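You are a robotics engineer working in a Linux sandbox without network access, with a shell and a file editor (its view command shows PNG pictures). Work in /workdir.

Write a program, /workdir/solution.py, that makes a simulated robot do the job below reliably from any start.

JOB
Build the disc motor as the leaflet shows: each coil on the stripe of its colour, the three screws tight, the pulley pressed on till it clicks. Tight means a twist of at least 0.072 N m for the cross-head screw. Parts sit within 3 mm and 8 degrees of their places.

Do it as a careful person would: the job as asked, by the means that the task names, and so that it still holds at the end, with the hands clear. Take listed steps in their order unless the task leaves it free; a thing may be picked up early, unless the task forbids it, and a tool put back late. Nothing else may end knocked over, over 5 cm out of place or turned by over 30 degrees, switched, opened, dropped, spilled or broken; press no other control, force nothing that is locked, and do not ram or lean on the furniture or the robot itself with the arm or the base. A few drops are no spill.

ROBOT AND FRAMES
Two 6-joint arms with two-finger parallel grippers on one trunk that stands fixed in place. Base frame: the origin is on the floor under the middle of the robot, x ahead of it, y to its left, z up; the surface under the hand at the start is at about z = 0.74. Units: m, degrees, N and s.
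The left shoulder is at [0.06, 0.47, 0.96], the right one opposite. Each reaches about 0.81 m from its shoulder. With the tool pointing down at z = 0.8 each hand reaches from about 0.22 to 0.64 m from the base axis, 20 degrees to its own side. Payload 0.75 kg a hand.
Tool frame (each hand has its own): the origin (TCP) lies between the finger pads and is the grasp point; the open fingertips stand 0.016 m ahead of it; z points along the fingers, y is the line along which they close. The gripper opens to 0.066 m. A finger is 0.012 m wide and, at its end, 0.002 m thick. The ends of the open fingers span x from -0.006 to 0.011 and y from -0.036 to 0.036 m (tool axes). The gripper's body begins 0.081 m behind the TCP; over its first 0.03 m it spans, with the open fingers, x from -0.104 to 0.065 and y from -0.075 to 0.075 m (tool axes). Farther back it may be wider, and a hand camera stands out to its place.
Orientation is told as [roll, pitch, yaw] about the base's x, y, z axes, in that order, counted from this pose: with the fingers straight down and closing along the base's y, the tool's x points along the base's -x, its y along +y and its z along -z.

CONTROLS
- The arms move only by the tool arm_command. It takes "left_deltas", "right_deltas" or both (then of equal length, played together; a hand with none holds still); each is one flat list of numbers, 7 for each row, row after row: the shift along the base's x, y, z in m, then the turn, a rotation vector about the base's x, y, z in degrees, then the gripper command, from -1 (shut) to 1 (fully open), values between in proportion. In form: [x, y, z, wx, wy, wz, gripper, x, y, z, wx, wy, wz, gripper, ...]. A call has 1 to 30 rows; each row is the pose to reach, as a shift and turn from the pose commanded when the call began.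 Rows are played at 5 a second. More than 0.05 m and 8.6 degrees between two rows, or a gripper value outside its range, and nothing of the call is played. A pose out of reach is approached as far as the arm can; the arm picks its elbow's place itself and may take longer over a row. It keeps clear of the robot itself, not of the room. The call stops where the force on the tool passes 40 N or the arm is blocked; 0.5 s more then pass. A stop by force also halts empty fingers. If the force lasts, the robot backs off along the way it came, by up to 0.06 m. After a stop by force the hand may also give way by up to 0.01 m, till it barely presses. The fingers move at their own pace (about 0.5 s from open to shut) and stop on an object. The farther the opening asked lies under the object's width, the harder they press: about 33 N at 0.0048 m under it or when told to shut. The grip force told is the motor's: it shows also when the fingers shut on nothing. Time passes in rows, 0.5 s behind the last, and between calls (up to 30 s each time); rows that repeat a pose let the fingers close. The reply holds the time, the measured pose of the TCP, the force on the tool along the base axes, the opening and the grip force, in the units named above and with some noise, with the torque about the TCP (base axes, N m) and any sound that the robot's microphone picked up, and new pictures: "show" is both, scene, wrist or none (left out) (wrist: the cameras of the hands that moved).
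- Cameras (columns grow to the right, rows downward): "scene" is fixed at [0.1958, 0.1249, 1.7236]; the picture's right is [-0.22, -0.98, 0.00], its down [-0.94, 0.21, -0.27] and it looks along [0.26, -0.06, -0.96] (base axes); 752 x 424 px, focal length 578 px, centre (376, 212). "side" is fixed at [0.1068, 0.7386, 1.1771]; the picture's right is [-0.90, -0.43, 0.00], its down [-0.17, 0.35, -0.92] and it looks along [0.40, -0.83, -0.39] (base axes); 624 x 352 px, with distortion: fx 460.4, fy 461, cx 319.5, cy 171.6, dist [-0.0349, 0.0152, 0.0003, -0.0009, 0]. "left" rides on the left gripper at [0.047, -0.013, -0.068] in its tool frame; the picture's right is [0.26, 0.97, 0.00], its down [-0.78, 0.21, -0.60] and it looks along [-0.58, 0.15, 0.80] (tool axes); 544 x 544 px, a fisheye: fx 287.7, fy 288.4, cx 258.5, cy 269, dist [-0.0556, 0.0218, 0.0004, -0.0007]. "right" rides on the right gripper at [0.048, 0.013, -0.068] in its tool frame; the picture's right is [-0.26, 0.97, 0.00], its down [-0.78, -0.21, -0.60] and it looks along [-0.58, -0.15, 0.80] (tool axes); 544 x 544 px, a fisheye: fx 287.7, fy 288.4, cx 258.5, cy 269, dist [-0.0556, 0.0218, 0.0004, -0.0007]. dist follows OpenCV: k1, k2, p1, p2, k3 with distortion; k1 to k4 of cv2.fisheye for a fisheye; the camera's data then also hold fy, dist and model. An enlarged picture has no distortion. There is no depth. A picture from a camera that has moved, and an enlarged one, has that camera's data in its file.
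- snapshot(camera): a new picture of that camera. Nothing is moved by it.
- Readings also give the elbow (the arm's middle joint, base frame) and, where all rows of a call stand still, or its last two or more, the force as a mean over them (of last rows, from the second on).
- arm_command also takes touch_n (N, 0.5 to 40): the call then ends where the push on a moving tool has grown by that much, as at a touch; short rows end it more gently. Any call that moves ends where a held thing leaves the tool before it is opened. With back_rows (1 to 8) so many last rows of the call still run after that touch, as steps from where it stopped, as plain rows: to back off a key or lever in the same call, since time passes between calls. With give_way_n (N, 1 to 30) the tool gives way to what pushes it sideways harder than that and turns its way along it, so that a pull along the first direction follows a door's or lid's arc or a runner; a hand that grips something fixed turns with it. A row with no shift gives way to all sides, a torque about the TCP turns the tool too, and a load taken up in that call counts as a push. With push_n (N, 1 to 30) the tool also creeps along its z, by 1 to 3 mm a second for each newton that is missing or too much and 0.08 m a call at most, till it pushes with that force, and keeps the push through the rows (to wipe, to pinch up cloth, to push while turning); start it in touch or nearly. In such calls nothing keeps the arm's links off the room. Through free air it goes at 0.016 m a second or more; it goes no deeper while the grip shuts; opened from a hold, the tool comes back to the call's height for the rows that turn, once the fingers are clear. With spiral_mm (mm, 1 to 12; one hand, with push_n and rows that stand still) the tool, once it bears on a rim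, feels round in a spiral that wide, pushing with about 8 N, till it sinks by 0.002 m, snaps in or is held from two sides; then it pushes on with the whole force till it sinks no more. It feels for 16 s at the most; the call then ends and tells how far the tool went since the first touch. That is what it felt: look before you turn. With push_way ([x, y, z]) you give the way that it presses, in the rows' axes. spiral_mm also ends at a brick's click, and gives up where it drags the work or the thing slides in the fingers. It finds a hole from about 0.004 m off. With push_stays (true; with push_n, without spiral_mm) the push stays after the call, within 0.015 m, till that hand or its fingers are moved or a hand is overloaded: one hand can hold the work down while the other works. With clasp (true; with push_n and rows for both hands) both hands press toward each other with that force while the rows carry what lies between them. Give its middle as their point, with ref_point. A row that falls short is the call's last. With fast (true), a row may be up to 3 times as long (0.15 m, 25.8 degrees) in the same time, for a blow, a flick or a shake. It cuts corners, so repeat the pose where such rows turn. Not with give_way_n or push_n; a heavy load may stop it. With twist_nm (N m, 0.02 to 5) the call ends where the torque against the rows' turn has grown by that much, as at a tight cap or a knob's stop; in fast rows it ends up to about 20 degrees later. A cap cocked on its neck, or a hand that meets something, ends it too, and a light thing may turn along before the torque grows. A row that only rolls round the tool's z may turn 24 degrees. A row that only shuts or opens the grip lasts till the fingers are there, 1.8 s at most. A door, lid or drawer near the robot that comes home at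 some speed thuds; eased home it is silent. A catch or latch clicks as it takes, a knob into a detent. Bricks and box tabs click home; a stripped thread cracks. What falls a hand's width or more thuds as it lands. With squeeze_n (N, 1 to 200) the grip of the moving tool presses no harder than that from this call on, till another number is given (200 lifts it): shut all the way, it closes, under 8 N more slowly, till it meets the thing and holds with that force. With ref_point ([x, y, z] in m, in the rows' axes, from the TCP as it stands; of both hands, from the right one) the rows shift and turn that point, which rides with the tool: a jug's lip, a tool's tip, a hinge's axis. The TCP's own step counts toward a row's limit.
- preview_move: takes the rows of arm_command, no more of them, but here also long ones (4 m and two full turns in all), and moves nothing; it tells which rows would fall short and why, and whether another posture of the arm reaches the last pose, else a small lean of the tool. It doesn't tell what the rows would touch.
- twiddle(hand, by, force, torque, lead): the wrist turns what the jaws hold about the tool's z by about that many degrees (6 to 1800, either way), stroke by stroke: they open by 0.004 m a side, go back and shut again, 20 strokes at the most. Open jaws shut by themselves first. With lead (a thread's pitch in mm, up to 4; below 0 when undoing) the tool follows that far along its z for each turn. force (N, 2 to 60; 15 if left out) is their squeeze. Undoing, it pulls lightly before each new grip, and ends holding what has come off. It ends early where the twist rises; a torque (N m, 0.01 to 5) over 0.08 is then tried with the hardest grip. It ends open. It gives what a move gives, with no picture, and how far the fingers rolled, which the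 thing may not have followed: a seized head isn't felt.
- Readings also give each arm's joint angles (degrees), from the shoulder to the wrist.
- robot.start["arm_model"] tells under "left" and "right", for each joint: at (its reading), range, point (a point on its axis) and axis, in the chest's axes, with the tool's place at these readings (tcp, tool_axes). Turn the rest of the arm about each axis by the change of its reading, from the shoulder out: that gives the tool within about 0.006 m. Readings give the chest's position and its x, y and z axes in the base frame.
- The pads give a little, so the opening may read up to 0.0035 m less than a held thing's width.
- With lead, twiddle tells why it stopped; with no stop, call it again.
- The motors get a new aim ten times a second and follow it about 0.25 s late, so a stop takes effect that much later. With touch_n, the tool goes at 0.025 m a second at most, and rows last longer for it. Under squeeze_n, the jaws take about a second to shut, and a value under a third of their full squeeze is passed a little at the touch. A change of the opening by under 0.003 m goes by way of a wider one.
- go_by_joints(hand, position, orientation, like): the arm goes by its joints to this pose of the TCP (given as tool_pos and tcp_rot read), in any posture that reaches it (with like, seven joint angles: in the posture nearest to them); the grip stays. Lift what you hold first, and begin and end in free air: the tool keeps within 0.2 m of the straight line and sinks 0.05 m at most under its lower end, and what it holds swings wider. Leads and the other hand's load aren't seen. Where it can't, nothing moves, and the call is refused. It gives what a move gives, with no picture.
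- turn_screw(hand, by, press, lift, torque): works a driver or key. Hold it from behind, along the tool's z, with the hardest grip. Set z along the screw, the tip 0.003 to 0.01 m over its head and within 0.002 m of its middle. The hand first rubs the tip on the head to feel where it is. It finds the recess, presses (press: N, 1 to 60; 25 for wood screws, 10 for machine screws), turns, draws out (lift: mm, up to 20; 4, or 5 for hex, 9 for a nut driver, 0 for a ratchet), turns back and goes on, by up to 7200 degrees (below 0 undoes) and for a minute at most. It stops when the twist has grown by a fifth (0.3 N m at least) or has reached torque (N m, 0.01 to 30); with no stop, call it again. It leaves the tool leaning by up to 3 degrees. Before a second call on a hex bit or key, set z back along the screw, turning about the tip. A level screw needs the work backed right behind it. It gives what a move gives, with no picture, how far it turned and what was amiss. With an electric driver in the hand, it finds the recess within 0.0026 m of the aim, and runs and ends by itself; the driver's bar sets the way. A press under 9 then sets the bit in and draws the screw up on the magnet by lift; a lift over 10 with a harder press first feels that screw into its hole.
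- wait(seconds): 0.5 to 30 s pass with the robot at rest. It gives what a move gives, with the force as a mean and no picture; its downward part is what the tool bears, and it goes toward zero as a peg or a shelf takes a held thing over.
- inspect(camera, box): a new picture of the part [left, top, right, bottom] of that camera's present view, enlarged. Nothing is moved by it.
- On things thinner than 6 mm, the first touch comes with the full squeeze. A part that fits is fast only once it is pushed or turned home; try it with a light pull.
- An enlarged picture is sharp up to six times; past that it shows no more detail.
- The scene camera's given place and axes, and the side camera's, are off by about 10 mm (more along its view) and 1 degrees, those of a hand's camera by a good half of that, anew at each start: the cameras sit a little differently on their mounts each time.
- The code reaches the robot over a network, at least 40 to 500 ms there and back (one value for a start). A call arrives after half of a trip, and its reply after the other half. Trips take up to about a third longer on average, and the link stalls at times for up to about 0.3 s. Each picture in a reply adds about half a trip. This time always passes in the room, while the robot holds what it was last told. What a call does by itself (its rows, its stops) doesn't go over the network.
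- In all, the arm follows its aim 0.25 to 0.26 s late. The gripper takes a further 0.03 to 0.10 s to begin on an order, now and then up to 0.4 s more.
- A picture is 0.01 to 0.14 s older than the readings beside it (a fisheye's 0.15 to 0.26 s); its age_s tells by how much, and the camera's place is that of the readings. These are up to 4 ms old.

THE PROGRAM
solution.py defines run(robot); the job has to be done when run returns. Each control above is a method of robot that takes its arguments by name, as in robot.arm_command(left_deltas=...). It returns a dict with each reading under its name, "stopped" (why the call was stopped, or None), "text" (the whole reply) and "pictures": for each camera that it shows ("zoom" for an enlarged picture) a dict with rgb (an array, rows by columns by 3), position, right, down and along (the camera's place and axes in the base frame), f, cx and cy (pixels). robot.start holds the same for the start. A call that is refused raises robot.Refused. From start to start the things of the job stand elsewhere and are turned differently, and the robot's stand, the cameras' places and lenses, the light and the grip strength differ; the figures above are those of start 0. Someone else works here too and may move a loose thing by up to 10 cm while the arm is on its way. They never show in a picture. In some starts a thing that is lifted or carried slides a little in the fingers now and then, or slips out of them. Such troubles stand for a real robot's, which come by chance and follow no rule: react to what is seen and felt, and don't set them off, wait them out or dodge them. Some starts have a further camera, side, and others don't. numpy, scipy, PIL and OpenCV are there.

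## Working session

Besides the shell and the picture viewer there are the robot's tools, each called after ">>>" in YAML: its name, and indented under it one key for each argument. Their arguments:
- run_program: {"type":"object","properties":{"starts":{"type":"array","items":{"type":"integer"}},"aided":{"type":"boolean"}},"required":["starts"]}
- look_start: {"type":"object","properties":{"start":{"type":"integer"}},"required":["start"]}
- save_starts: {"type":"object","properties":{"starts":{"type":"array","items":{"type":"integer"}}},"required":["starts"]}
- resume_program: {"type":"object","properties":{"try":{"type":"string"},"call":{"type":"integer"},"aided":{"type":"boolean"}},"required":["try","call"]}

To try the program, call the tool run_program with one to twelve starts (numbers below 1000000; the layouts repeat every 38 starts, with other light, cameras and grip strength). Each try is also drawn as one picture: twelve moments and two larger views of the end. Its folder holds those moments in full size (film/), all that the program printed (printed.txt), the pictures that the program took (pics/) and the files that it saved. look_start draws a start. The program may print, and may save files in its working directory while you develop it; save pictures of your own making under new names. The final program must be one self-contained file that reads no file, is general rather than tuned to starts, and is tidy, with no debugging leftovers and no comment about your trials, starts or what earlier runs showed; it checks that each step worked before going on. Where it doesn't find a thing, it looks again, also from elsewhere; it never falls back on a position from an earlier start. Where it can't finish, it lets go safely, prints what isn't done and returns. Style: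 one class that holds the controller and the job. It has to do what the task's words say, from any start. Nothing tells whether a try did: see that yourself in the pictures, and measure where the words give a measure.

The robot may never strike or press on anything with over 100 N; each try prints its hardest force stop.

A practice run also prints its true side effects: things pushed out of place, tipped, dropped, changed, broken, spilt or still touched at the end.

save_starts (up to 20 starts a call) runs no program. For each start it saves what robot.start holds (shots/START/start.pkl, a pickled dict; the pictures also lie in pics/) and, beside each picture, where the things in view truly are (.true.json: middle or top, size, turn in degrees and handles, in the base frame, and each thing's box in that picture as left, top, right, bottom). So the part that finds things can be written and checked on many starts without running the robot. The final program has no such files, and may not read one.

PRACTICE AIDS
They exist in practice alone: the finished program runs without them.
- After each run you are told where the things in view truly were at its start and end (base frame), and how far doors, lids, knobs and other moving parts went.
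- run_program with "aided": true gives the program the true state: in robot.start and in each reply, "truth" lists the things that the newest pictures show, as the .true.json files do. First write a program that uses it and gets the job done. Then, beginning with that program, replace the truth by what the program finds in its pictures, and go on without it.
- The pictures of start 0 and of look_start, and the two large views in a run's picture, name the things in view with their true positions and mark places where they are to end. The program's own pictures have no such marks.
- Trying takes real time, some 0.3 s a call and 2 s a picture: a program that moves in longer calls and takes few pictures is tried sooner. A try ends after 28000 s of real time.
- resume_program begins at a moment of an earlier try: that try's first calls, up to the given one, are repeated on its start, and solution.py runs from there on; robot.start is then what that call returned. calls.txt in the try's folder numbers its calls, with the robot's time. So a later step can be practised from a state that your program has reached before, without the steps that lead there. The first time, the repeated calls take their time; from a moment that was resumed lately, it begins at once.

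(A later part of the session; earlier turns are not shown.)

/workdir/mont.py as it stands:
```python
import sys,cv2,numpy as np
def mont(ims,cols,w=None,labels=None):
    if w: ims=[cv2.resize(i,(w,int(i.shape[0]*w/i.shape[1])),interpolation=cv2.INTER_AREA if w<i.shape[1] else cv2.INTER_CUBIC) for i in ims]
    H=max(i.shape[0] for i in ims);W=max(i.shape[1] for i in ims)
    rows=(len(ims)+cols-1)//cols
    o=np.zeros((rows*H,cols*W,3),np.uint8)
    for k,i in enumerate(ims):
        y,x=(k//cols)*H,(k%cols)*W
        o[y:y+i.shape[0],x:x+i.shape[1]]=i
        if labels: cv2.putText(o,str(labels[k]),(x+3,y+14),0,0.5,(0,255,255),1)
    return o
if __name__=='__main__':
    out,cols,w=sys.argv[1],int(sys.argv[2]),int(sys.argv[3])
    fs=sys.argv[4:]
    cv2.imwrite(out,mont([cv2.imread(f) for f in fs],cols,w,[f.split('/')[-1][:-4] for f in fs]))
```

View /workdir/v/a.png

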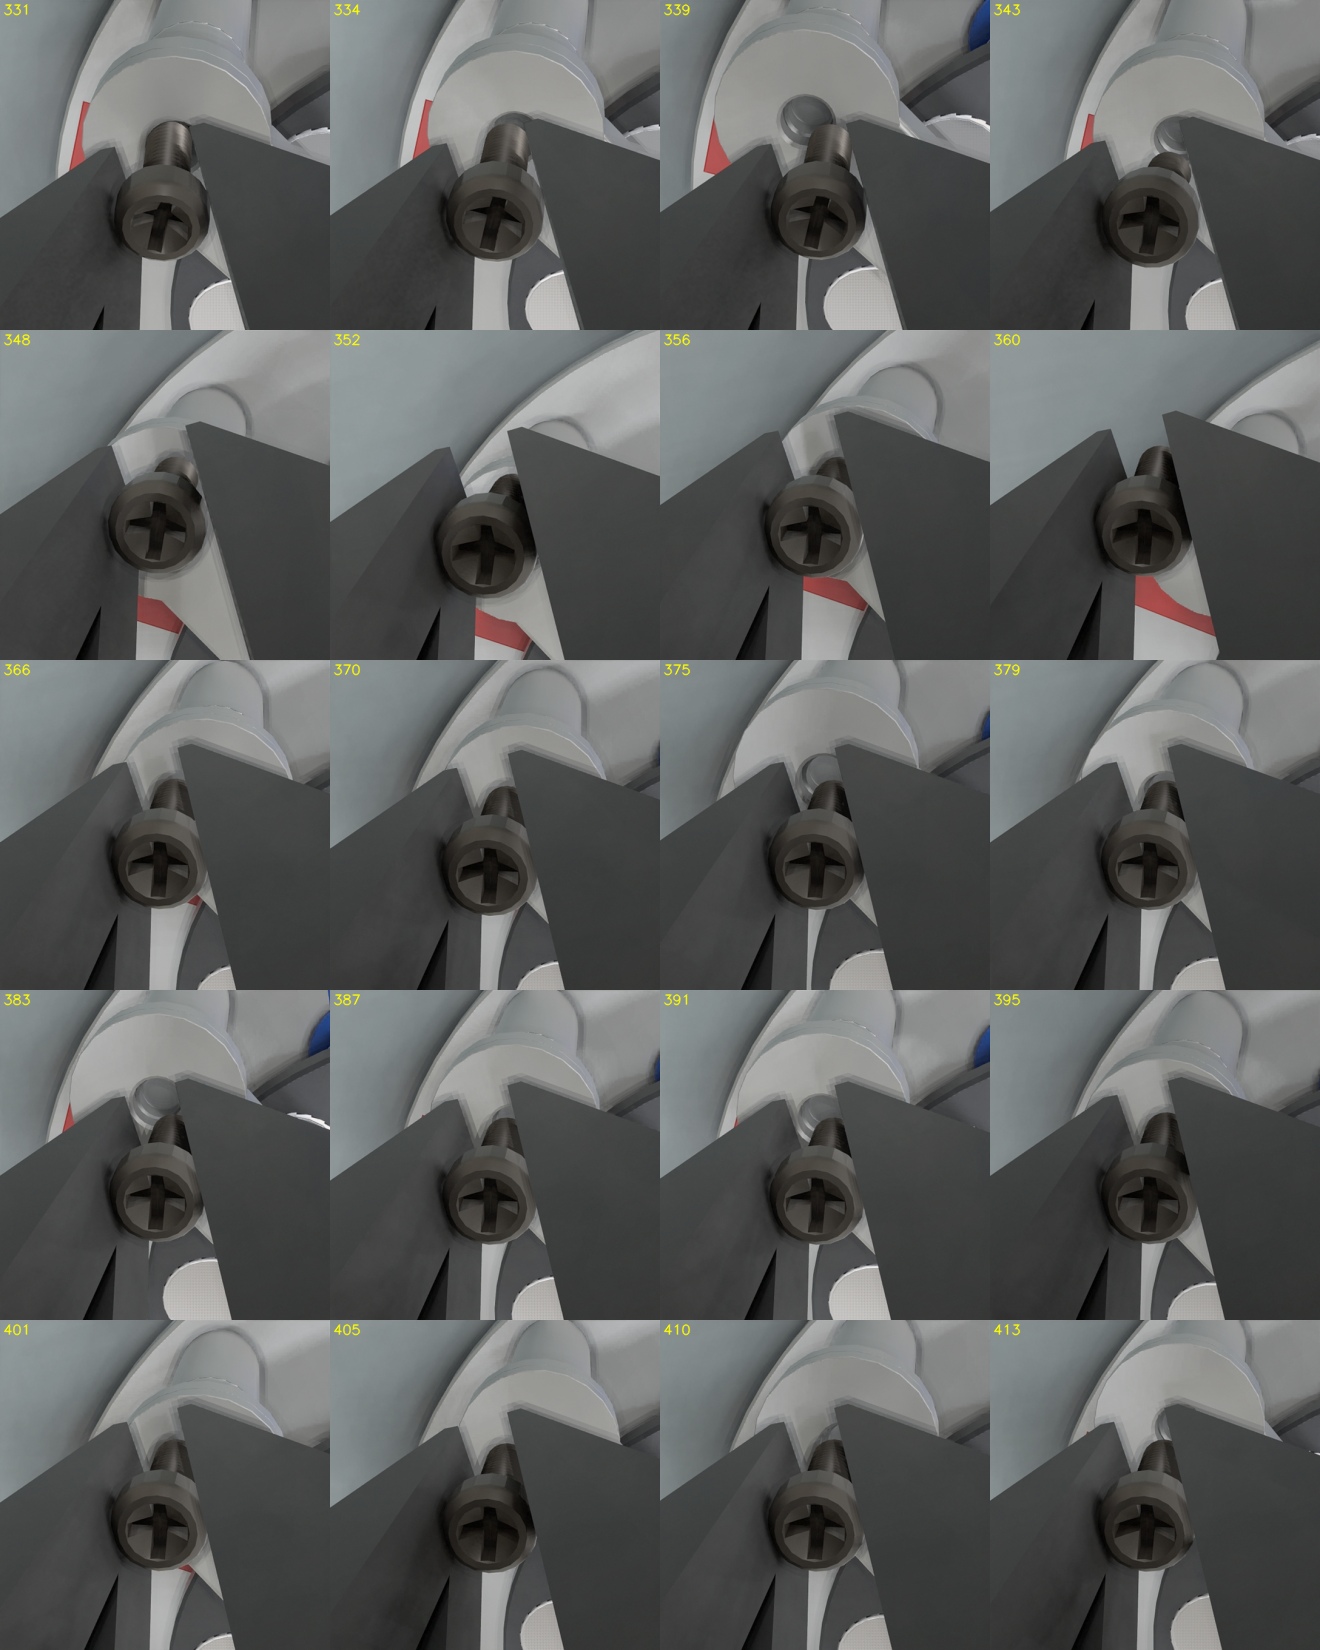

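```bash
cd /workdir && for d in runs/028*; do echo $d $(stat -c %y $d/pic0.pkl | cut -c12-19) $(stat -c %y $d/log.pkl | cut -c12-19) $(tail -1 $d/printed.txt) $(tail -1 $d/notes.txt); done; cat x1.py; cat v/t4.py; tail -5 runs/028_start1/calls.txt
```

```text
runs/028_start1 19:13:58 19:17:46 real 228 cpu 7 36 t77 CHECKPOINT survey
runs/028_start13 19:15:18 19:18:36 real 198 cpu 7 36 t70 CHECKPOINT survey
runs/028_start14 19:15:14 19:18:40 real 206 cpu 7 36 t74 CHECKPOINT survey
runs/028_start16 19:13:59 19:17:37 real 218 cpu 8 37 t73 CHECKPOINT survey
runs/028_start19 19:14:04 19:17:46 real 222 cpu 7 36 t74 CHECKPOINT survey
runs/028_start21 19:16:42 19:19:32 real 170 cpu 7 37 t80 CHECKPOINT survey
runs/028_start22 19:15:32 19:19:08 real 216 cpu 8 37 t92 CHECKPOINT survey
runs/028_start5 19:14:03 19:17:37 real 214 cpu 7 36 t73 CHECKPOINT survey
runs/028_start8 19:15:22 19:18:43 real 201 cpu 7 36 t74 CHECKPOINT survey
runs/028_start9 19:16:54 19:19:34 real 160 cpu 7 36 t79 CHECKPOINT survey
def experiment(d):
    d.survey()
    for a in d.arms: d.note(a.hand, a.errors*np.r_[[57.3]*6,DEG,DEG], a.white)
    d.checkpoint('survey')
exec(open('/workdir/lib.py').read())
ims=[];lab=[]
for s in [int(a) for a in sys.argv[1:]] or SET:
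    L=getrun('028_start%d'%s); base=L.base; t0=time.time()
    stripes=read_stripes(L.views,base); lf=find_leaflet(L.views,base)
    faces=np.concatenate([apply(base,joined(base_shape(),fixtures_shape()).faces),apply(lf,leaflet_shape().faces)])
    T=true_parts(s); print('=====',s,np.array(stripes)); out=[]
    for kind,n in ((ROTOR,1),(PLATE,1),(BEARING,2),(PULLEY,1),*((k,2) for k in COILS.values()),(SLEEVE,1),(SCREW,3)):
        t0=time.time()
        P=find_parts(L.views,base,kind,n,faces,[])
        line='%s %.1fs %s'%(kind.name,time.time()-t0,LOG[-1]+LOG[-3:-1]*('coil' in kind.name))+(' MISSING' if len(P)<n else '')
        for at in P:
            r=inv(base)@at; c=apply(r,{ROTOR.name:(0,0,11),PLATE.name:(16,0,5)}.get(kind.name,(0,0,0)))
            t=min([t for t in T if t.kind is kind],key=lambda t:np.linalg.norm(t.c-c))
            tilt=angle(r[:3,2],UP); tilt=min(tilt,180-tilt) if kind.flips else tilt
            bad=np.linalg.norm(c-t.c)>3.5 or abs(tilt-t.tilt)>7
            line+=' | %s t%.0f/%d %s%s'%((c-t.c).round(1),tilt,t.tilt,'y%.0f'%wrap(heading(r[:3,0])-t.yaw,180) if kind.period and t.tilt<3 else '',' BAD %s'%c.round() if bad else '')
            faces=np.r_[faces,apply(at,kind.shape.faces)]; out.append((kind.name,at))
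        if 'BAD' in line or 'MISS' in line or kind is SCREW or kind is ROTOR: print(line)
    pickle.dump(dict(things=out,leaflet=lf,stripes=stripes),open(L.dir+'/found.pkl','wb'))
32 70.2 s snapshot
33 73.3 s arm_command
34 73.5 s snapshot
35 76.8 s arm_command
36 77.0 s snapshot
```

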